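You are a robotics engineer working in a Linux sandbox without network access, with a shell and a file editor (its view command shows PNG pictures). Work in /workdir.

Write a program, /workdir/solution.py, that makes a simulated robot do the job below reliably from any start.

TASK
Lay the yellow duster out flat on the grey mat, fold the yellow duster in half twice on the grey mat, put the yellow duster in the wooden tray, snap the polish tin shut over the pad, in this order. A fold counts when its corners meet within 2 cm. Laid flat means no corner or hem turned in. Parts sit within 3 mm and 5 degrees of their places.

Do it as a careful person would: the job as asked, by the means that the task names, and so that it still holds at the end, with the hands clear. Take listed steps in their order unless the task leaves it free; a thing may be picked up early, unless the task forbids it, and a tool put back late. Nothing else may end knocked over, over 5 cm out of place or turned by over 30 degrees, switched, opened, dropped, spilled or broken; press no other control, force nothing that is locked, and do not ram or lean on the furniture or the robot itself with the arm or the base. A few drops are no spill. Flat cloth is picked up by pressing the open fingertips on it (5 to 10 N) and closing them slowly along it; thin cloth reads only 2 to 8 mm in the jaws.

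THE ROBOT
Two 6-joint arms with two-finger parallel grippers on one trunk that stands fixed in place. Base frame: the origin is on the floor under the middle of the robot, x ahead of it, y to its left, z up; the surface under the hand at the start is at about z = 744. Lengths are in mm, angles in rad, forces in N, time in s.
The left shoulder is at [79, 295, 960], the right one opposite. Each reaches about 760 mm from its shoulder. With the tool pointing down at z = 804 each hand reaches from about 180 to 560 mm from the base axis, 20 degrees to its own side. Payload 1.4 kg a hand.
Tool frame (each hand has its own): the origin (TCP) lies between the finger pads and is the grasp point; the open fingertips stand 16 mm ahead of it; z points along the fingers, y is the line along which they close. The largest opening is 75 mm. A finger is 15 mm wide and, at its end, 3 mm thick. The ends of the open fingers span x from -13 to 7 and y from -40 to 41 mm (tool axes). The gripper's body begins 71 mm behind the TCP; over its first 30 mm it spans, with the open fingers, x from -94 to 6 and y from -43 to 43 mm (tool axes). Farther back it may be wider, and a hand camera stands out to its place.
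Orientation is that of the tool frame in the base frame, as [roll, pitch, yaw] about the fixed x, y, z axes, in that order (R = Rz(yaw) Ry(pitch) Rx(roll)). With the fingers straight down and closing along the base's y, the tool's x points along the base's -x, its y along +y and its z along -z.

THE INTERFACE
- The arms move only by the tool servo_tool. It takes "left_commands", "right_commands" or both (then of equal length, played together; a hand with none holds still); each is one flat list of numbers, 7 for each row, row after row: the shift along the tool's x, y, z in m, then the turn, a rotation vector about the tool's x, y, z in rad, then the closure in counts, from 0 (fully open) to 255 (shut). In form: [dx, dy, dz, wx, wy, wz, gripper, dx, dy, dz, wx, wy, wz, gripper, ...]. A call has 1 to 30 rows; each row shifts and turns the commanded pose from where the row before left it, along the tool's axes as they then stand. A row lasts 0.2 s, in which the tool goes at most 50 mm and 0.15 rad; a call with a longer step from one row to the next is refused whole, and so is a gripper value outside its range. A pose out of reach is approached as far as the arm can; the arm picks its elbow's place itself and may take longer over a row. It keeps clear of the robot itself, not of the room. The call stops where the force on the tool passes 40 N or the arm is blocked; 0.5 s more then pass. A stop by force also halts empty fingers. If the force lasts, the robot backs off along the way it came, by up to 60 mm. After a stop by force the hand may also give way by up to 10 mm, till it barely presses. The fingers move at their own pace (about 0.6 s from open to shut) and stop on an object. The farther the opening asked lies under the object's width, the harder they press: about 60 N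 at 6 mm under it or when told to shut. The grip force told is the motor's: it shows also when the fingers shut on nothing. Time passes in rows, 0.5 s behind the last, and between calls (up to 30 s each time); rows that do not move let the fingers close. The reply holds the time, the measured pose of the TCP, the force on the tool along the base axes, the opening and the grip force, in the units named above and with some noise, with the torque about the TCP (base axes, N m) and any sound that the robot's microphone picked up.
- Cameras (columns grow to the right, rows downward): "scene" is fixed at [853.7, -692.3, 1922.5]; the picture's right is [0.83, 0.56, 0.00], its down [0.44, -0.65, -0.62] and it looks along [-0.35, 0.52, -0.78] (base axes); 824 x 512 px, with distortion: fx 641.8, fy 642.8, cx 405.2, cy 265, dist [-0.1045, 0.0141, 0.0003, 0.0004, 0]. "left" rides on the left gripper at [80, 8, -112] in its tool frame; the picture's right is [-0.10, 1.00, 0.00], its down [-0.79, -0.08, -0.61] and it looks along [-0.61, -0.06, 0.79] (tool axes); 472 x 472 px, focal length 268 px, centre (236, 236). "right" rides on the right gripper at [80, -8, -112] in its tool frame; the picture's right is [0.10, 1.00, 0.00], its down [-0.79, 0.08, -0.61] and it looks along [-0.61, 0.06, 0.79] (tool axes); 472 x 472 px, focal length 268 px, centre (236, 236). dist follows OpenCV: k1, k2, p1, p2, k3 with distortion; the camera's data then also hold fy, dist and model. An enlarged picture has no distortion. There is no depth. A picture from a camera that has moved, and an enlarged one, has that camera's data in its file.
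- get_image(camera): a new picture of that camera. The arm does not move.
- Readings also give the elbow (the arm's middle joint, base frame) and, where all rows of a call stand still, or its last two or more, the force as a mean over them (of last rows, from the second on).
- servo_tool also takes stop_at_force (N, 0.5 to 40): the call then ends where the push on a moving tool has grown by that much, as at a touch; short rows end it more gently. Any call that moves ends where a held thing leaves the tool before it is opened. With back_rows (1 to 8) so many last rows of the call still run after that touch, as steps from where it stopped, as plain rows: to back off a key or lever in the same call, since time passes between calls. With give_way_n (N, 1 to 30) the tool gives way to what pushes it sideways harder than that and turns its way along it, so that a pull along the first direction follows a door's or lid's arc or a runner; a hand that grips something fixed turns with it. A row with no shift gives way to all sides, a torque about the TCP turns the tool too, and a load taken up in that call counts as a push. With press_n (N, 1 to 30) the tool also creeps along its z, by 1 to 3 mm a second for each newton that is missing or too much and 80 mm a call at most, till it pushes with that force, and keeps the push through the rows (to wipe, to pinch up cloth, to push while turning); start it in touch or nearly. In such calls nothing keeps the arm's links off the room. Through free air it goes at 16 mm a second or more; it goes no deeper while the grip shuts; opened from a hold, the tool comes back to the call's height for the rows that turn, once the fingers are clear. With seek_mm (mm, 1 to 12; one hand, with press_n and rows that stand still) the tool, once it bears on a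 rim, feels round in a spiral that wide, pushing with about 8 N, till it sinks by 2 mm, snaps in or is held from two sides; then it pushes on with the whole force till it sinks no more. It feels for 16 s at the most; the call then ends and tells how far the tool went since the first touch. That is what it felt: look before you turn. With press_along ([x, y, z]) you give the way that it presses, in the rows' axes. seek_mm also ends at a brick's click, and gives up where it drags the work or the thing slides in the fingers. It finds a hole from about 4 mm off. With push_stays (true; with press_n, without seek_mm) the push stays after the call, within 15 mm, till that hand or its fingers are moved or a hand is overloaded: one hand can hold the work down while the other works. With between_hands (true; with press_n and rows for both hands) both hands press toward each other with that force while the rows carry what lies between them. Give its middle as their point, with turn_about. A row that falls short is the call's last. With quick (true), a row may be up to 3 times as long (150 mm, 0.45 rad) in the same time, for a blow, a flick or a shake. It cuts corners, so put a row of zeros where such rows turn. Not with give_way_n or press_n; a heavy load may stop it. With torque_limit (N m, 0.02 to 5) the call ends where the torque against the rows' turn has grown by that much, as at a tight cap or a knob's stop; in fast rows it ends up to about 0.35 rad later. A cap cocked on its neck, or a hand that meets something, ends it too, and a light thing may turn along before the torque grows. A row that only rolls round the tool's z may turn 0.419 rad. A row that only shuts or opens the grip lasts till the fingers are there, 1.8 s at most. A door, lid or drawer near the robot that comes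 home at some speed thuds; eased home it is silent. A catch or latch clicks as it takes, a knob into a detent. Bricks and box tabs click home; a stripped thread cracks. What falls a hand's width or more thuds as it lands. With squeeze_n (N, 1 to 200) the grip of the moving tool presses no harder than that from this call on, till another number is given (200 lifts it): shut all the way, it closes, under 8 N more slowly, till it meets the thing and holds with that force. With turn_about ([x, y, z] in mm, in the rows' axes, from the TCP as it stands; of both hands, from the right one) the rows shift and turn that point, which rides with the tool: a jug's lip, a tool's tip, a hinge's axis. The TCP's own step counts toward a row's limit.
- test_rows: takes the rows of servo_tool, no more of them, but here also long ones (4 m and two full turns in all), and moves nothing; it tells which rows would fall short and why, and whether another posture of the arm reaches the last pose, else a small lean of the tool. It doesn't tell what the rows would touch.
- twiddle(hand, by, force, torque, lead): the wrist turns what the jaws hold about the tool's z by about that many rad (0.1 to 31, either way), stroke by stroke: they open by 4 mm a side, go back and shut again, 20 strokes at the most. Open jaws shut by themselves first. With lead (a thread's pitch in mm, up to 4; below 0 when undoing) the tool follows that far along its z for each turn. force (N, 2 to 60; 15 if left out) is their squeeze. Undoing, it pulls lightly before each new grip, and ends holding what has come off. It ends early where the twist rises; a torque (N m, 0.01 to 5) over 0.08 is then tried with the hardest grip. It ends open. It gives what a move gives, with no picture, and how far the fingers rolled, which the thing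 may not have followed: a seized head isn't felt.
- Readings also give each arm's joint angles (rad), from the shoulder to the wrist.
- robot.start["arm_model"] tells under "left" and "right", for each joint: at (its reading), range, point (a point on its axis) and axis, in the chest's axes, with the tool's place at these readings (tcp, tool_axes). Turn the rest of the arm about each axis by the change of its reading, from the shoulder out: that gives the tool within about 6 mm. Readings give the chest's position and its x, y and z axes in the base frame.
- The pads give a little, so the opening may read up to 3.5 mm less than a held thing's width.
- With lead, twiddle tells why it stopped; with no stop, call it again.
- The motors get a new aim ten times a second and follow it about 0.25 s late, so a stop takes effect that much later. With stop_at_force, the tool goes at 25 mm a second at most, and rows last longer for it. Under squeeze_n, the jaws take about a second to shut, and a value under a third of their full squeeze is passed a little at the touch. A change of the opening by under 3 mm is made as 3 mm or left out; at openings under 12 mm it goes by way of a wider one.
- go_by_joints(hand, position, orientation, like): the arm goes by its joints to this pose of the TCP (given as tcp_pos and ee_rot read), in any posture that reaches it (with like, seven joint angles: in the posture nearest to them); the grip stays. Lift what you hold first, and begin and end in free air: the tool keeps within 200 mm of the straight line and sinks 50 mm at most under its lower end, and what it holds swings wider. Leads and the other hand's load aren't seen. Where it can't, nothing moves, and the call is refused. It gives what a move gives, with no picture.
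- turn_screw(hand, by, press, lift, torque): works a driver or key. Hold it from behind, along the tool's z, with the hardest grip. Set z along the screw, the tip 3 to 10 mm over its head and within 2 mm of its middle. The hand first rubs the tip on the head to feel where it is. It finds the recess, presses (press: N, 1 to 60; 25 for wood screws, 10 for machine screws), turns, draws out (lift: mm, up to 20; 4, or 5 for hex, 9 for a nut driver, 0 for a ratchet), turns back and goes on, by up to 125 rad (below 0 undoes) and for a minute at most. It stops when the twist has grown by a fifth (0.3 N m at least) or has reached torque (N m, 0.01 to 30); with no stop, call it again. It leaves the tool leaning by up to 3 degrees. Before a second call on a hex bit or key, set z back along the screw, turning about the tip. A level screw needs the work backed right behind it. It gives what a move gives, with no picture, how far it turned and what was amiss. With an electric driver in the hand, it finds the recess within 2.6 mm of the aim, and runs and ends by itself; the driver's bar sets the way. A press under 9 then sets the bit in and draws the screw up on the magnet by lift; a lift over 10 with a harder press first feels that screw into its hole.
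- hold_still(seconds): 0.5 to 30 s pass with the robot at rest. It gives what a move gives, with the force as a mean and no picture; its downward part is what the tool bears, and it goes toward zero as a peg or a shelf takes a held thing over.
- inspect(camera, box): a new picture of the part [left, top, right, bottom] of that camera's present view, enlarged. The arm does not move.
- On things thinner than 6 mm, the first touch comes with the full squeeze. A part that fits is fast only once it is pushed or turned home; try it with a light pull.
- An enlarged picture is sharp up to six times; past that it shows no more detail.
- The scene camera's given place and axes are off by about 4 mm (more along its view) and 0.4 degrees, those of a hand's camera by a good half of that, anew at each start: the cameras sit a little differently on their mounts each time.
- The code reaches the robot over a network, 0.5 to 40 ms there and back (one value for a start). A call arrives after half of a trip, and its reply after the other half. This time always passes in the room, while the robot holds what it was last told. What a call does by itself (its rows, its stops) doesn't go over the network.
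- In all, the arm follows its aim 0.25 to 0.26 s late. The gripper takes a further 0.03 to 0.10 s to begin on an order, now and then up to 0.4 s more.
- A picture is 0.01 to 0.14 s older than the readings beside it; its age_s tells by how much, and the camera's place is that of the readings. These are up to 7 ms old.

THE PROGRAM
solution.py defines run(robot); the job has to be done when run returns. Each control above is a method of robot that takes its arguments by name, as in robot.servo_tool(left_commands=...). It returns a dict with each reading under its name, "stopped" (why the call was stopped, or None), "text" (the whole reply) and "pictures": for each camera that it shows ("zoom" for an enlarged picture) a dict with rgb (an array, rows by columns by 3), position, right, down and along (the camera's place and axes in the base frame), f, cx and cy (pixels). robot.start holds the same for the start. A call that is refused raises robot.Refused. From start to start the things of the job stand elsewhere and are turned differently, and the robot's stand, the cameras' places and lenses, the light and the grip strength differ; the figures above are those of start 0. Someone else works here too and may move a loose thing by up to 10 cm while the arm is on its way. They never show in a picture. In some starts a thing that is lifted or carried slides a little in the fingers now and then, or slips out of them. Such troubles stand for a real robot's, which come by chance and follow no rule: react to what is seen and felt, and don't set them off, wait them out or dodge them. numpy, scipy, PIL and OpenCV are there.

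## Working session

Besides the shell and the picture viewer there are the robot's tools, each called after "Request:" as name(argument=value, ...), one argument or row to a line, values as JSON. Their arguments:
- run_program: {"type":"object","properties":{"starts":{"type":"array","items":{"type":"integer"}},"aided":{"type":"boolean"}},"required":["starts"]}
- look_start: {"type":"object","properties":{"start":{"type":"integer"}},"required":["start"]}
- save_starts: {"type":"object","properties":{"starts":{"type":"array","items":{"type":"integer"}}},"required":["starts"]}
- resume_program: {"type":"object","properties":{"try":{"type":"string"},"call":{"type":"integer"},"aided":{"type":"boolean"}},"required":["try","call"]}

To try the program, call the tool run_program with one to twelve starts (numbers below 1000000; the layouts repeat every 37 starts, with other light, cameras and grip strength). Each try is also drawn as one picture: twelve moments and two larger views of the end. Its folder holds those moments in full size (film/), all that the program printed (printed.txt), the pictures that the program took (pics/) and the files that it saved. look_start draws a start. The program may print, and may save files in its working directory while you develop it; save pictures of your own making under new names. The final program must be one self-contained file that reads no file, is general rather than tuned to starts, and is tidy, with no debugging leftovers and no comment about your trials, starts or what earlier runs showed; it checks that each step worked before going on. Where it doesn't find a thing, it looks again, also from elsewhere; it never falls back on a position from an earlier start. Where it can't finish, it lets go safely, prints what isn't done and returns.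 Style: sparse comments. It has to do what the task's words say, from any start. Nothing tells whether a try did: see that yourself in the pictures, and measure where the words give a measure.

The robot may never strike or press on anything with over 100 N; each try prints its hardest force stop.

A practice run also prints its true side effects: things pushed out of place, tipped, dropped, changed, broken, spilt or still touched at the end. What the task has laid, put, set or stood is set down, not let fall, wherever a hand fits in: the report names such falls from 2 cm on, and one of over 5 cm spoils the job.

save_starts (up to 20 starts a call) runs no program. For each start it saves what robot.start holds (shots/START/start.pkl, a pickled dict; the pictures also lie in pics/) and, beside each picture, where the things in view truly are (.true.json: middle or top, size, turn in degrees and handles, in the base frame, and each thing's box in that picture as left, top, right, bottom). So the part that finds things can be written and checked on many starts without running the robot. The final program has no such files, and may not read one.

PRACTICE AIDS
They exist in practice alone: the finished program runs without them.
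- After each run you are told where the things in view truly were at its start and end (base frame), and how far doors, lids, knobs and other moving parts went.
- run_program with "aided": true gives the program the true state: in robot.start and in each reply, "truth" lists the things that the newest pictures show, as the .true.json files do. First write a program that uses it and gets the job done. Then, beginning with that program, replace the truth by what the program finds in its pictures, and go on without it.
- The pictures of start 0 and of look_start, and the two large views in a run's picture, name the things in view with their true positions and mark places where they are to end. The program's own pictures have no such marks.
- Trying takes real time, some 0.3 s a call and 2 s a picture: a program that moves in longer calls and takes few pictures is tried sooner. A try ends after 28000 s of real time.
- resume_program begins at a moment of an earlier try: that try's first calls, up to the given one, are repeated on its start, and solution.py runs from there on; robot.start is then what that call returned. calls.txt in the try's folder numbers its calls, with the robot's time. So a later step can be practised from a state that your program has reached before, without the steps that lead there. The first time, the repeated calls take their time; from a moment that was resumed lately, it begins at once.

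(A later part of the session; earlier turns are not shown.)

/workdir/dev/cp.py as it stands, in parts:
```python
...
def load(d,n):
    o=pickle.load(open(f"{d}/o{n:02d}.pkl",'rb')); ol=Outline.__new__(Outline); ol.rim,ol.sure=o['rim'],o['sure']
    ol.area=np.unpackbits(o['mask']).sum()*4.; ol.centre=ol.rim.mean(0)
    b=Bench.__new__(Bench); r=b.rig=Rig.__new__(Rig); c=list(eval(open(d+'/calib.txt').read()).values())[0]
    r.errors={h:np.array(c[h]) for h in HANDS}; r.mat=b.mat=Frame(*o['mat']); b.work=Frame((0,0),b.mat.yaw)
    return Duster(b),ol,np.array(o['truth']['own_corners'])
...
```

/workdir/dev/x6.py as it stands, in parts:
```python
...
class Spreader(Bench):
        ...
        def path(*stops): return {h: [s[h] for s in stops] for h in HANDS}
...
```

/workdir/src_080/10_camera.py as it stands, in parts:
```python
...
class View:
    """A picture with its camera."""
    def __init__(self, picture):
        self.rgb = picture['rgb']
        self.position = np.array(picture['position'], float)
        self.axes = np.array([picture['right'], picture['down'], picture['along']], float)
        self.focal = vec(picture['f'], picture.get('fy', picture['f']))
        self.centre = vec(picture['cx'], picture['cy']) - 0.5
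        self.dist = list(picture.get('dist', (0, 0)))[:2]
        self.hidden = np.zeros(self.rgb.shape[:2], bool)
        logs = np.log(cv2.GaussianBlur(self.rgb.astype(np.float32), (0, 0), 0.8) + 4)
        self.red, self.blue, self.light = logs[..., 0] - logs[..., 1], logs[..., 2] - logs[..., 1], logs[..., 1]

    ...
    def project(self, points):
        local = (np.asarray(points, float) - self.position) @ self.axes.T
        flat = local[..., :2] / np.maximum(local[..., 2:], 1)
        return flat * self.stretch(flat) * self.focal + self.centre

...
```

Request:
run_program(
  starts=[200,201,202,203,204,205,206,207,208,209,210,211],
)

```text
start 200: the program ran to its end; ended at 400 s after 318 calls; force stops 0; side effects: none; picture: runs/080_start200/film.png
truly, at the start (base frame, mm): yellow duster middle [360.0, 55.0, 767.0], its own corners [[322.0, 95.0, 747.0], [271.0, 5.0, 756.0], [354.0, 44.0, 780.0], [456.0, 149.0, 754.0]], 23% lying open; grey mat top [495.0, -125.0, 744.0], turned -90.0 degrees; wooden tray top [510.0, 270.0, 746.0], turned -90.0 degrees; polish tin middle [332.0, 205.0, 763.0], turned 170.0 degrees; round pad middle [455.0, 428.0, 748.0], turned -88.0 degrees; polish tin lid middle [314.0, 307.0, 746.0], turned 12.0 degrees; wooden tray middle [510.0, 270.0, 755.0], turned -90.0 degrees
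truly, at the end (base frame, mm): yellow duster middle [501.0, 272.0, 750.0], its own corners [[593.0, 196.0, 752.0], [594.0, 196.0, 750.0], [590.0, 194.0, 747.0], [575.0, 209.0, 749.0]], 26% lying open; grey mat top [495.0, -125.0, 744.0], turned -90.0 degrees; wooden tray top [510.0, 270.0, 746.0], turned -90.0 degrees; polish tin middle [331.0, 205.0, 763.0], turned 170.0 degrees; polish tin lid middle [331.0, 205.0, 781.0], turned 12.0 degrees; left chest side middle [495.0, -505.0, 813.0], turned -90.0 degrees; wooden tray middle [510.0, 270.0, 755.0], turned -90.0 degrees; chest cover board middle [345.0, -565.0, 757.0], turned -90.0 degrees; chest partition middle [495.0, -565.0, 796.0], turned -90.0 degrees; right chest side middle [495.0, -625.0, 813.0], turned -90.0 degrees; board holder middle [520.0, -565.0, 751.0], turned -90.0 degrees; chest backboard middle [576.0, -565.0, 789.0], turned -90.0 degrees
Setback: something slipped out of the fingers.
Finished laying the duster out after 152 s.
Finished folding it after 280 s.
Finished putting it in the tray after 330 s.
Finished putting the pad in the tin after 359 s.
Finished snapping the tin shut after 398 s.

start 201: the program ran to its end; ended at 1181 s after 971 calls; force stops 0; side effects: none; picture: runs/080_start201/film.png
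truly, at the start (base frame, mm): yellow duster middle [509.0, -30.0, 765.0], its own corners [[468.0, 5.0, 748.0], [428.0, -91.0, 747.0], [493.0, -88.0, 755.0], [621.0, 87.0, 748.0]], 30% lying open; grey mat top [595.0, -125.0, 744.0], turned -90.0 degrees; wooden tray top [610.0, 270.0, 746.0], turned -90.0 degrees; polish tin middle [411.0, 404.0, 763.0], turned 100.0 degrees; round pad middle [409.0, 202.0, 748.0], turned 9.0 degrees; polish tin lid middle [410.0, 313.0, 746.0], turned 39.0 degrees; wooden tray middle [610.0, 270.0, 755.0], turned -90.0 degrees
truly, at the end (base frame, mm): yellow duster middle [546.0, -60.0, 746.0], its own corners [[372.0, -243.0, 748.0], [702.0, -205.0, 756.0], [716.0, 122.0, 745.0], [378.0, 103.0, 751.0]], 99% lying open; grey mat top [595.0, -125.0, 744.0], turned -90.0 degrees; wooden tray top [610.0, 270.0, 746.0], turned -90.0 degrees; polish tin middle [411.0, 404.0, 763.0], turned 100.0 degrees; round pad middle [409.0, 202.0, 748.0], turned 9.0 degrees; polish tin lid middle [410.0, 313.0, 746.0], turned 39.0 degrees; chest cover board middle [445.0, -565.0, 757.0], turned -90.0 degrees; left chest side middle [595.0, -505.0, 813.0], turned -90.0 degrees; wooden tray middle [610.0, 270.0, 755.0], turned -90.0 degrees; chest partition middle [595.0, -565.0, 796.0], turned -90.0 degrees
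Finished laying the duster out after 268 s.
Setback: the first fold is not neat: its edges are [355. 166. 356. 182.] mm long.
Finished laying the duster out after 377 s.
Setback: the corners lie 13 by 25 mm apart.
Not done: laying the duster out, folding it, putting it in the tray, putting the pad in the tin, snapping the tin shut (the duster does not lie flat).

start 202: the program ran to its end; ended at 524 s after 410 calls; force stops 0; side effects: none; picture: runs/080_start202/film.png
truly, at the start (base frame, mm): yellow duster middle [503.0, -49.0, 766.0], its own corners [[458.0, -30.0, 751.0], [432.0, -128.0, 751.0], [531.0, -44.0, 797.0], [556.0, 50.0, 793.0]], 25% lying open; grey mat top [545.0, -225.0, 744.0], turned -90.0 degrees; wooden tray top [560.0, 170.0, 746.0], turned -90.0 degrees; polish tin middle [353.0, 156.0, 763.0], turned -9.0 degrees; round pad middle [377.0, 73.0, 748.0], turned 104.0 degrees; polish tin lid middle [358.0, 268.0, 746.0], turned -46.0 degrees; wooden tray middle [560.0, 170.0, 755.0], turned -90.0 degrees
truly, at the end (base frame, mm): yellow duster middle [556.0, 176.0, 750.0], its own corners [[648.0, 104.0, 747.0], [646.0, 104.0, 749.0], [657.0, 103.0, 749.0], [654.0, 106.0, 754.0]], 26% lying open; grey mat top [545.0, -225.0, 744.0], turned -90.0 degrees; wooden tray top [560.0, 170.0, 746.0], turned -90.0 degrees; polish tin middle [352.0, 156.0, 763.0], turned -9.0 degrees; polish tin lid middle [352.0, 157.0, 782.0], turned -47.0 degrees; wooden tray middle [560.0, 170.0, 755.0], turned -90.0 degrees; left chest side middle [545.0, -605.0, 813.0], turned -90.0 degrees
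Setback: the duster slipped out of the fingers.
Finished laying the duster out after 281 s.
Finished folding it after 415 s.
Finished putting it in the tray after 464 s.
Finished putting the pad in the tin after 492 s.
Finished snapping the tin shut after 522 s.

start 203: the program ran to its end; ended at 1162 s after 962 calls; force stops 0; side effects: none; picture: runs/080_start203/film.png
truly, at the start (base frame, mm): yellow duster middle [424.0, -80.0, 766.0], its own corners [[388.0, -62.0, 745.0], [353.0, -165.0, 746.0], [419.0, -81.0, 800.0], [486.0, 52.0, 747.0]], 23% lying open; grey mat top [595.0, -225.0, 744.0], turned -90.0 degrees; wooden tray top [610.0, 170.0, 746.0], turned -90.0 degrees; polish tin middle [418.0, 196.0, 763.0], turned 78.0 degrees; round pad middle [385.0, 84.0, 748.0], turned 130.0 degrees; polish tin lid middle [498.0, 349.0, 746.0], turned -126.0 degrees; wooden tray middle [610.0, 170.0, 755.0], turned -90.0 degrees
truly, at the end (base frame, mm): yellow duster middle [536.0, -169.0, 746.0], its own corners [[713.0, 8.0, 745.0], [703.0, -327.0, 748.0], [356.0, -348.0, 745.0], [359.0, 8.0, 745.0]], 99% lying open; grey mat top [595.0, -225.0, 744.0], turned -90.0 degrees; wooden tray top [605.0, 173.0, 746.0], turned -92.0 degrees; polish tin middle [418.0, 196.0, 763.0], turned 78.0 degrees; round pad middle [385.0, 84.0, 748.0], turned 130.0 degrees; polish tin lid middle [498.0, 349.0, 746.0], turned -126.0 degrees; wooden tray middle [605.0, 173.0, 755.0], turned -92.0 degrees
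Not done: laying the duster out, folding it, putting it in the tray, putting the pad in the tin, snapping the tin shut (the duster does not lie flat).

start 204: the program ran to its end; ended at 1175 s after 940 calls; force stops 0; side effects: none; picture: runs/080_start204/film.png
truly, at the start (base frame, mm): yellow duster middle [484.0, 108.0, 765.0], its own corners [[455.0, 147.0, 750.0], [389.0, 40.0, 748.0], [508.0, 113.0, 778.0], [587.0, 199.0, 779.0]], 25% lying open; grey mat top [595.0, -75.0, 744.0], turned -90.0 degrees; wooden tray top [610.0, 320.0, 746.0], turned -90.0 degrees; polish tin middle [400.0, 286.0, 763.0], turned -21.0 degrees; round pad middle [408.0, 207.0, 748.0], turned -90.0 degrees; polish tin lid middle [428.0, 373.0, 746.0], turned -93.0 degrees
truly, at the end (base frame, mm): yellow duster middle [611.0, 326.0, 751.0], its own corners [[714.0, 267.0, 763.0], [695.0, 278.0, 748.0], [713.0, 265.0, 751.0], [715.0, 263.0, 752.0]], 25% lying open; grey mat top [595.0, -75.0, 744.0], turned -90.0 degrees; wooden tray top [610.0, 320.0, 746.0], turned -90.0 degrees; polish tin middle [399.0, 286.0, 763.0], turned -21.0 degrees; polish tin lid middle [399.0, 287.0, 782.0], turned -89.0 degrees; chest cover board middle [445.0, -515.0, 757.0], turned -90.0 degrees; left chest side middle [595.0, -455.0, 813.0], turned -90.0 degrees; wooden tray middle [610.0, 320.0, 755.0], turned -90.0 degrees; chest partition middle [595.0, -515.0, 796.0], turned -90.0 degrees
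Finished laying the duster out after 280 s.
Setback: the corners lie 12 by 35 mm apart.
Finished laying the duster out after 866 s.
Finished folding it after 1001 s.
Setback: the fingers do not catch all layers.
Finished putting it in the tray after 1098 s.
Finished putting the pad in the tin after 1126 s.
Setback: the lid is not in the fingers.
Finished snapping the tin shut after 1173 s.

start 205: the program ran to its end; ended at 358 s after 297 calls; force stops 0; side effects: none; picture: runs/080_start205/film.png
truly, at the start (base frame, mm): yellow duster middle [470.0, -59.0, 767.0], its own corners [[424.0, -22.0, 745.0], [384.0, -123.0, 755.0], [502.0, -67.0, 781.0], [561.0, 50.0, 745.0]], 24% lying open; grey mat top [545.0, -175.0, 744.0], turned -90.0 degrees; wooden tray top [560.0, 220.0, 746.0], turned -90.0 degrees; polish tin middle [532.0, 394.0, 763.0], turned -3.0 degrees; round pad middle [389.0, 133.0, 748.0], turned 97.0 degrees; polish tin lid middle [340.0, 243.0, 746.0], turned 115.0 degrees; wooden tray middle [560.0, 220.0, 755.0], turned -90.0 degrees
truly, at the end (base frame, mm): yellow duster middle [556.0, 235.0, 750.0], its own corners [[650.0, 155.0, 751.0], [646.0, 165.0, 748.0], [646.0, 165.0, 747.0], [650.0, 157.0, 763.0]], 25% lying open; grey mat top [545.0, -175.0, 744.0], turned -90.0 degrees; wooden tray top [558.0, 254.0, 746.0], turned -90.0 degrees; polish tin middle [534.0, 402.0, 763.0], turned -5.0 degrees; polish tin lid middle [534.0, 402.0, 781.0], turned 116.0 degrees; wooden tray middle [558.0, 254.0, 755.0], turned -90.0 degrees; left chest side middle [545.0, -555.0, 813.0], turned -90.0 degrees; chest cover board middle [395.0, -615.0, 757.0], turned -90.0 degrees; chest partition middle [545.0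, -615.0, 796.0], turned -90.0 degrees
Finished laying the duster out after 126 s.
Finished folding it after 241 s.
Finished putting it in the tray after 290 s.
Finished putting the pad in the tin after 316 s.
Finished snapping the tin shut after 355 s.

start 206: the program ran to its end; ended at 924 s after 749 calls; force stops 0; side effects: none; picture: runs/080_start206/film.png
truly, at the start (base frame, mm): yellow duster middle [374.0, 13.0, 767.0], its own corners [[329.0, 23.0, 745.0], [314.0, -76.0, 748.0], [419.0, 27.0, 798.0], [423.0, 131.0, 741.0]], 26% lying open; grey mat top [545.0, -175.0, 744.0], turned -90.0 degrees; wooden tray top [560.0, 220.0, 746.0], turned -90.0 degrees; polish tin middle [365.0, 267.0, 763.0], turned -64.0 degrees; round pad middle [337.0, 172.0, 748.0], turned 126.0 degrees; polish tin lid middle [398.0, 404.0, 746.0], turned 60.0 degrees; wooden tray middle [560.0, 220.0, 755.0], turned -90.0 degrees
truly, at the end (base frame, mm): yellow duster middle [555.0, 222.0, 750.0], its own corners [[653.0, 154.0, 754.0], [642.0, 147.0, 747.0], [644.0, 152.0, 748.0], [654.0, 149.0, 747.0]], 26% lying open; grey mat top [545.0, -175.0, 744.0], turned -90.0 degrees; wooden tray top [560.0, 220.0, 746.0], turned -90.0 degrees; polish tin middle [365.0, 267.0, 763.0], turned -64.0 degrees; polish tin lid middle [365.0, 267.0, 781.0], turned 60.0 degrees; wooden tray middle [560.0, 220.0, 755.0], turned -90.0 degrees; left chest side middle [545.0, -555.0, 813.0], turned -90.0 degrees; chest cover board middle [395.0, -615.0, 757.0], turned -90.0 degrees; chest partition middle [545.0, -615.0, 796.0], turned -90.0 degrees
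Finished laying the duster out after 671 s.
Finished folding it after 810 s.
Finished putting it in the tray after 864 s.
Finished putting the pad in the tin after 890 s.
Finished snapping the tin shut after 922 s.

start 207: the program ran to its end; ended at 939 s after 791 calls; force stops 0; side effects: none; picture: runs/080_start207/film.png
truly, at the start (base frame, mm): yellow duster middle [405.0, 46.0, 766.0], its own corners [[365.0, 88.0, 745.0], [310.0, -8.0, 748.0], [454.0, 45.0, 778.0], [524.0, 104.0, 745.0]], 25% lying open; grey mat top [495.0, -75.0, 744.0], turned -90.0 degrees; wooden tray top [510.0, 320.0, 746.0], turned -90.0 degrees; polish tin middle [299.0, 344.0, 763.0], turned -150.0 degrees; round pad middle [328.0, 240.0, 748.0], turned -9.0 degrees; polish tin lid middle [304.0, 447.0, 746.0], turned -121.0 degrees; wooden tray middle [510.0, 320.0, 755.0], turned -90.0 degrees
truly, at the end (base frame, mm): yellow duster middle [502.0, 316.0, 751.0], its own corners [[596.0, 239.0, 750.0], [588.0, 245.0, 747.0], [598.0, 250.0, 747.0], [603.0, 240.0, 747.0]], 26% lying open; grey mat top [495.0, -75.0, 744.0], turned -90.0 degrees; wooden tray top [510.0, 320.0, 746.0], turned -90.0 degrees; polish tin middle [298.0, 345.0, 763.0], turned -150.0 degrees; polish tin lid middle [298.0, 345.0, 781.0], turned -121.0 degrees; left chest side middle [495.0, -455.0, 813.0], turned -90.0 degrees; wooden tray middle [510.0, 320.0, 755.0], turned -90.0 degrees; chest cover board middle [345.0, -515.0, 757.0], turned -90.0 degrees; chest partition middle [495.0, -515.0, 796.0], turned -90.0 degrees; right chest side middle [495.0, -575.0, 813.0], turned -90.0 degrees; board holder middle [520.0, -515.0, 751.0], turned -90.0 degrees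; chest backboard middle [576.0, -515.0, 789.0], turned -90.0 degrees
Finished laying the duster out after 176 s.
Setback: the first fold is not neat: its edges are [356. 167. 360. 166.] mm long.
Finished laying the duster out after 487 s.
Setback: the fingers do not catch both layers.
Finished laying the duster out after 670 s.
Finished folding it after 826 s.
Finished putting it in the tray after 875 s.
Finished putting the pad in the tin after 902 s.
Finished snapping the tin shut after 937 s.

start 208: the program ran to its end; ended at 1190 s after 992 calls; force stops 0; side effects: none; picture: runs/080_start208/film.png
truly, at the start (base frame, mm): yellow duster middle [423.0, -103.0, 765.0], its own corners [[386.0, -82.0, 746.0], [352.0, -181.0, 747.0], [429.0, -110.0, 790.0], [481.0, 40.0, 742.0]], 28% lying open; grey mat top [595.0, -225.0, 744.0], turned -90.0 degrees; wooden tray top [610.0, 170.0, 746.0], turned -90.0 degrees; polish tin middle [408.0, 158.0, 763.0], turned -89.0 degrees; round pad middle [389.0, 85.0, 748.0], turned -57.0 degrees; polish tin lid middle [441.0, 346.0, 746.0], turned 58.0 degrees; wooden tray middle [610.0, 170.0, 755.0], turned -90.0 degrees
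truly, at the end (base frame, mm): yellow duster middle [549.0, -189.0, 748.0], its own corners [[401.0, -2.0, 745.0], [388.0, -342.0, 760.0], [630.0, -375.0, 748.0], [623.0, -51.0, 756.0]], 78% lying open; grey mat top [595.0, -225.0, 744.0], turned -90.0 degrees; wooden tray top [623.0, 171.0, 746.0], turned -88.0 degrees; polish tin middle [408.0, 158.0, 763.0], turned -89.0 degrees; round pad middle [389.0, 85.0, 748.0], turned -57.0 degrees; polish tin lid middle [441.0, 346.0, 746.0], turned 58.0 degrees
Setback: the duster is out of reach.
Setback: the duster is out of reach.
Setback: the fingers do not catch the duster.
Setback: the fingers do not catch the duster.
Setback: something slipped out of the fingers.
Finished laying the duster out after 1007 s.
Setback: the first fold is not neat: its edges are [360. 163. 385. 190.] mm long.
Not done: laying the duster out, folding it, putting it in the tray, putting the pad in the tin, snapping the tin shut (the duster does not lie flat).

start 209: the program ran to its end; ended at 594 s after 495 calls; force stops 0; side effects: none; picture: runs/080_start209/film.png
truly, at the start (base frame, mm): yellow duster middle [396.0, 46.0, 768.0], its own corners [[365.0, 82.0, 745.0], [295.0, -5.0, 747.0], [381.0, 26.0, 794.0], [545.0, 107.0, 774.0]], 25% lying open; grey mat top [495.0, -175.0, 744.0], turned -90.0 degrees; wooden tray top [510.0, 220.0, 746.0], turned -90.0 degrees; polish tin middle [291.0, 237.0, 763.0], turned -133.0 degrees; round pad middle [296.0, 136.0, 748.0], turned 146.0 degrees; polish tin lid middle [387.0, 416.0, 746.0], turned -40.0 degrees; wooden tray middle [510.0, 220.0, 755.0], turned -90.0 degrees
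truly, at the end (base frame, mm): yellow duster middle [498.0, 221.0, 750.0], its own corners [[588.0, 137.0, 749.0], [586.0, 137.0, 760.0], [585.0, 142.0, 747.0], [583.0, 141.0, 748.0]], 26% lying open; grey mat top [495.0, -175.0, 744.0], turned -90.0 degrees; wooden tray top [510.0, 220.0, 746.0], turned -90.0 degrees; polish tin middle [291.0, 238.0, 763.0], turned -133.0 degrees; polish tin lid middle [291.0, 238.0, 781.0], turned -40.0 degrees; left chest side middle [495.0, -555.0, 813.0], turned -90.0 degrees; wooden tray middle [510.0, 220.0, 755.0], turned -90.0 degrees; chest partition middle [495.0, -615.0, 796.0], turned -90.0 degrees; chest cover board middle [345.0, -615.0, 757.0], turned -90.0 degrees
Finished laying the duster out after 107 s.
Setback: the corners lie 0 by 18 mm apart.
Finished laying the duster out after 362 s.
Finished folding it after 482 s.
Finished putting it in the tray after 532 s.
Finished putting the pad in the tin after 559 s.
Finished snapping the tin shut after 592 s.

start 210: the program ran to its end; ended at 447 s after 371 calls; force stops 0; side effects: none; picture: runs/080_start210/film.png
truly, at the start (base frame, mm): yellow duster middle [385.0, 90.0, 764.0], its own corners [[349.0, 134.0, 747.0], [288.0, 33.0, 744.0], [391.0, 74.0, 791.0], [497.0, 189.0, 758.0]], 26% lying open; grey mat top [545.0, -125.0, 744.0], turned -90.0 degrees; wooden tray top [560.0, 270.0, 746.0], turned -90.0 degrees; polish tin middle [389.0, 268.0, 763.0], turned -94.0 degrees; round pad middle [371.0, 198.0, 748.0], turned -109.0 degrees; polish tin lid middle [367.0, 383.0, 746.0], turned -111.0 degrees; wooden tray middle [560.0, 270.0, 755.0], turned -90.0 degrees
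truly, at the end (base frame, mm): yellow duster middle [563.0, 261.0, 750.0], its own corners [[657.0, 192.0, 750.0], [656.0, 182.0, 750.0], [653.0, 182.0, 759.0], [658.0, 192.0, 747.0]], 25% lying open; grey mat top [545.0, -125.0, 744.0], turned -90.0 degrees; wooden tray top [560.0, 270.0, 746.0], turned -90.0 degrees; polish tin lid middle [389.0, 268.0, 781.0], turned -111.0 degrees; left chest side middle [545.0, -505.0, 813.0], turned -90.0 degrees; wooden tray middle [560.0, 270.0, 755.0], turned -90.0 degrees; chest cover board middle [395.0, -565.0, 757.0], turned -90.0 degrees; chest partition middle [545.0, -565.0, 796.0], turned -90.0 degrees; right chest side middle [545.0, -625.0, 813.0], turned -90.0 degrees
Finished laying the duster out after 207 s.
Finished folding it after 327 s.
Finished putting it in the tray after 383 s.
Finished putting the pad in the tin after 410 s.
Finished snapping the tin shut after 445 s.

start 211: the program ran to its end; ended at 429 s after 352 calls; force stops 0; side effects: none; picture: runs/080_start211/film.png
truly, at the start (base frame, mm): yellow duster middle [328.0, 50.0, 761.0], its own corners [[310.0, 84.0, 745.0], [230.0, 6.0, 739.0], [372.0, 40.0, 781.0], [452.0, 144.0, 748.0]], 29% lying open; grey mat top [495.0, -125.0, 744.0], turned -90.0 degrees; wooden tray top [510.0, 270.0, 746.0], turned -90.0 degrees; polish tin middle [312.0, 246.0, 763.0], turned -43.0 degrees; round pad middle [291.0, 327.0, 748.0], turned 4.0 degrees; polish tin lid middle [311.0, 431.0, 746.0], turned -23.0 degrees; wooden tray middle [510.0, 270.0, 755.0], turned -90.0 degrees
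truly, at the end (base frame, mm): yellow duster middle [503.0, 266.0, 750.0], its own corners [[583.0, 178.0, 758.0], [596.0, 193.0, 747.0], [595.0, 196.0, 749.0], [588.0, 180.0, 747.0]], 26% lying open; grey mat top [495.0, -125.0, 744.0], turned -90.0 degrees; wooden tray top [510.0, 270.0, 746.0], turned -90.0 degrees; polish tin lid middle [312.0, 246.0, 781.0], turned -23.0 degrees; left chest side middle [495.0, -505.0, 813.0], turned -90.0 degrees; wooden tray middle [510.0, 270.0, 755.0], turned -90.0 degrees; chest cover board middle [345.0, -565.0, 757.0], turned -90.0 degrees; chest partition middle [495.0, -565.0, 796.0], turned -90.0 degrees; right chest side middle [495.0, -625.0, 813.0], turned -90.0 degrees; board holder middle [520.0, -565.0, 751.0], turned -90.0 degrees; chest backboard middle [576.0, -565.0, 789.0], turned -90.0 degrees
Finished laying the duster out after 193 s.
Finished folding it after 315 s.
Finished putting it in the tray after 364 s.
Finished putting the pad in the tin after 390 s.
Finished snapping the tin shut after 427 s.
```

```bash
cd /workdir; ls runs/080_start203 | head; ls runs/080_start203/pics | wc -l; ls runs/080_start203/pics | head -20; head -c 1500 runs/080_start203/calls.txt; cat dev/mt.py
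```

```text
calls.txt
film
film.png
pics
printed.txt
solution.py
552
000_left.json
000_left.png
000_right.json
000_right.png
000_scene.json
000_scene.png
001_scene.json
001_scene.png
003_left.json
003_left.png
004_right.json
004_right.png
006_left.json
006_left.png
007_right.json
007_right.png
010_left.json
010_left.png
011_right.json
011_right.png
1 0.1 s get_image
2 2.8 s servo_tool
3 2.8 s get_image
4 2.8 s get_image
5 5.0 s servo_tool
6 5.0 s get_image
7 5.0 s get_image
8 7.5 s servo_tool
9 7.5 s get_image
10 7.5 s get_image
11 9.7 s servo_tool
12 9.7 s get_image
13 9.7 s get_image
14 14.2 s servo_tool
15 14.2 s inspect
16 14.2 s get_image
17 14.3 s get_image
18 16.9 s servo_tool
19 19.2 s servo_tool
20 19.3 s inspect
21 19.3 s get_image
22 20.4 s servo_tool
23 21.1 s servo_tool
24 22.6 s servo_tool
25 23.5 s servo_tool
26 24.4 s servo_tool
27 25.4 s servo_tool
28 26.3 s servo_tool
29 27.2 s servo_tool
30 29.1 s servo_tool
31 29.8 s servo_tool
32 31.2 s servo_tool
33 33.4 s servo_tool
34 34.7 s servo_tool
35 35.6 s servo_tool
36 37.9 s servo_tool
37 37.9 s inspect
38 38.0 s get_image
39 38.1 s get_image
40 41.1 s servo_tool
41 41.1 s inspect
42 41.1 s get_image
43 41.2 s get_image
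44 42.4 s servo_tool
45 43.1 s servo_tool
46 44.6 s servo_tool
47 45.6 s servo_tool
48 47.5 s servo_tool
49 48.4 s servo_tool
50 49.1 s servo_tool
51 50.6 s servo_tool
52 51.5 s servo_tool
53 52.5 s servo_tool
54 53.4 s servo_tool
55 55.3 s servo_tool
56 56.2 s servo_tool
57 58.3 s servo_tool
58 59.0 s servo_tool
59 59.8 s servo_tool
60 60.6 s servo_tool
61 61.3 s servo_tool
62 62.0 s servo_tool
63 62.7 s servo_tool
64 63.4 s servo_tool
65 64.1 s servo_tool
66 68.7 s servo_tool
67 68.7 s inspect
68 68.7 s get_image
69 68.8 s get_image
70 73.5 s servo_tool
71 75.2 s servo_tool
72 76.1 s servo_tool
73 78.6 s servo_tool
74 78.6 s inspect
75 7import sys,glob,cv2,numpy as np,os
# mt.py out H cols files...
out,H,cols=sys.argv[1],int(sys.argv[2]),int(sys.argv[3]); fs=sys.argv[4:]
ims=[]
for f in fs:
    i=cv2.imread(f); i=cv2.resize(i,(int(i.shape[1]*H/i.shape[0]),H),interpolation=cv2.INTER_AREA)
    cv2.putText(i,f.replace('runs/','').replace('start','').replace('.jpg','').replace('.png',''),(3,14),0,.45,(255,255,255),1); ims.append(i)
rows=[np.hstack(ims[i:i+cols]) for i in range(0,len(ims),cols)]
W=max(r.shape[1] for r in rows)
cv2.imwrite(out,np.vstack([np.pad(r,((0,0),(0,W-r.shape[1]),(0,0))) for r in rows]))
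```

View /workdir/runs/080_start203/film.png

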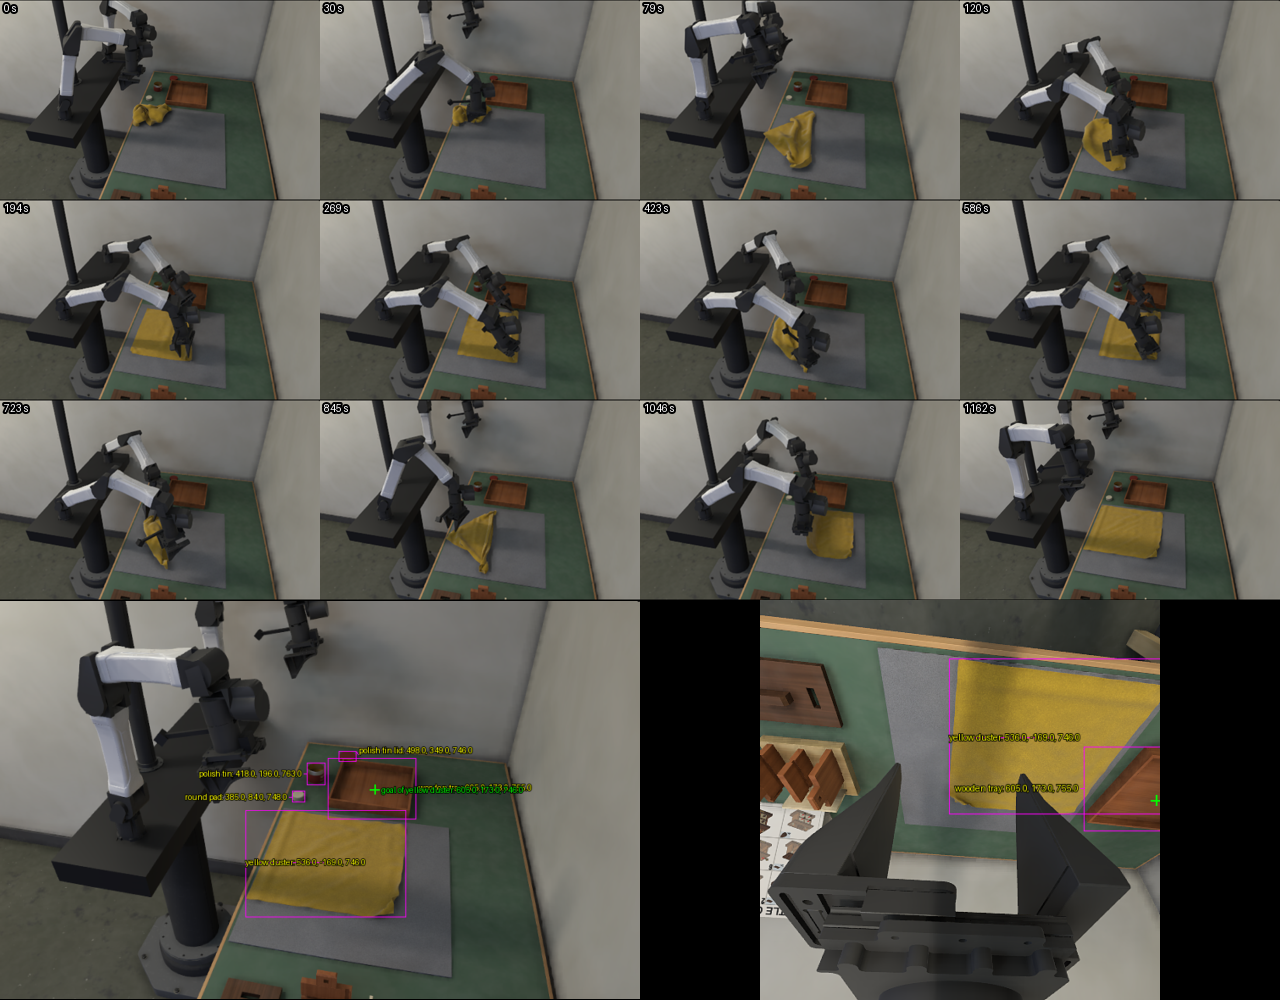

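```bash
cd /workdir && cat > dev/sv.py <<'EOF'
import sys,glob,json,cv2,numpy as np,os
# sv.py RUN START [t0 t1]: top views at survey moments
sys.path.insert(0,'/workdir'); import solution as S
run,st=sys.argv[1:3]; d=f'runs/{run}_start{st}'
t0,t1=(float(x) for x in sys.argv[3:5]) if len(sys.argv)>3 else (0,9999)
calls={int(l.split()[0]):(float(l.split()[1]),l.split()[3]) for l in open(d+'/calls.txt') if l[0].isdigit()}
ims=[]
for f in sorted(glob.glob(d+'/pics/*zoom*.json'),key=lambda f:int(os.path.basename(f).split('_')[0])):
    n=int(os.path.basename(f).split('_')[0])
    l,r=f'{d}/pics/{n+1:03d}_left.json',f'{d}/pics/{n+2:03d}_right.json'
    if not(os.path.exists(l) and os.path.exists(r)) or not t0<=calls[n][0]<=t1: continue
    if json.load(open(l))['position'][2]<1030 or json.load(open(r))['position'][2]<1030: continue
    j=json.load(open(f)); j['rgb']=cv2.imread(f[:-4]+'png'); v=S.View(j)
    xs=np.arange(860,250,-2.4); ys=np.arange(200,-500,-2.4)
    P=np.dstack([*np.meshgrid(xs,ys,indexing='ij'),np.full((len(xs),len(ys)),746.)])
    im=cv2.remap(j['rgb'],v.project(P).astype(np.float32),None,cv2.INTER_LINEAR)
    cv2.putText(im,f'{calls[n][0]:.0f}s #{n}',(3,14),0,.5,(255,255,255),1); ims.append(im)
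cols=6
rows=[np.hstack(ims[i:i+cols]) for i in range(0,len(ims),cols)]
W=max(r.shape[1] for r in rows)
cv2.imwrite(f'view/sv{st}.png',np.vstack([np.pad(r,((0,0),(0,W-r.shape[1]),(0,0))) for r in rows])); print(st,len(ims))
EOF
ls runs/080_start203/pics | sed -n 25,32p; cat runs/080_start203/pics/015*.json | head -c 600; for s in 203 201 208 204 206; do python3 dev/sv.py 080 $s; done
```

```text
017_zoom.json
017_zoom.png
018_left.json
018_left.png
019_right.json
019_right.png
023_zoom.json
023_zoom.png
204 24
206 21cat: 'runs/080_start203/pics/015*.json': No such file or directory
Traceback (most recent call last):
  File "/workdir/dev/sv.py", line 11, in <module>
    if not(os.path.exists(l) and os.path.exists(r)) or not t0<=calls[n][0]<=t1: continue
                                                               ~~~~~^^^
KeyError: 965
Traceback (most recent call last):
  File "/workdir/dev/sv.py", line 11, in <module>
    if not(os.path.exists(l) and os.path.exists(r)) or not t0<=calls[n][0]<=t1: continue
                                                               ~~~~~^^^
KeyError: 998
Traceback (most recent call last):
  File "/workdir/dev/sv.py", line 11, in <module>
    if not(os.path.exists(l) and os.path.exists(r)) or not t0<=calls[n][0]<=t1: continue
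                                                               ~~~~~^^^
KeyError: 995
```

```bash
cd /workdir && sed -i 's/calls\[n\]/calls[min(n,max(calls))]/g' dev/sv.py && for s in 203 201 208; do python3 dev/sv.py 080 $s; done
```

```text
203 32
201 30
208 39
```

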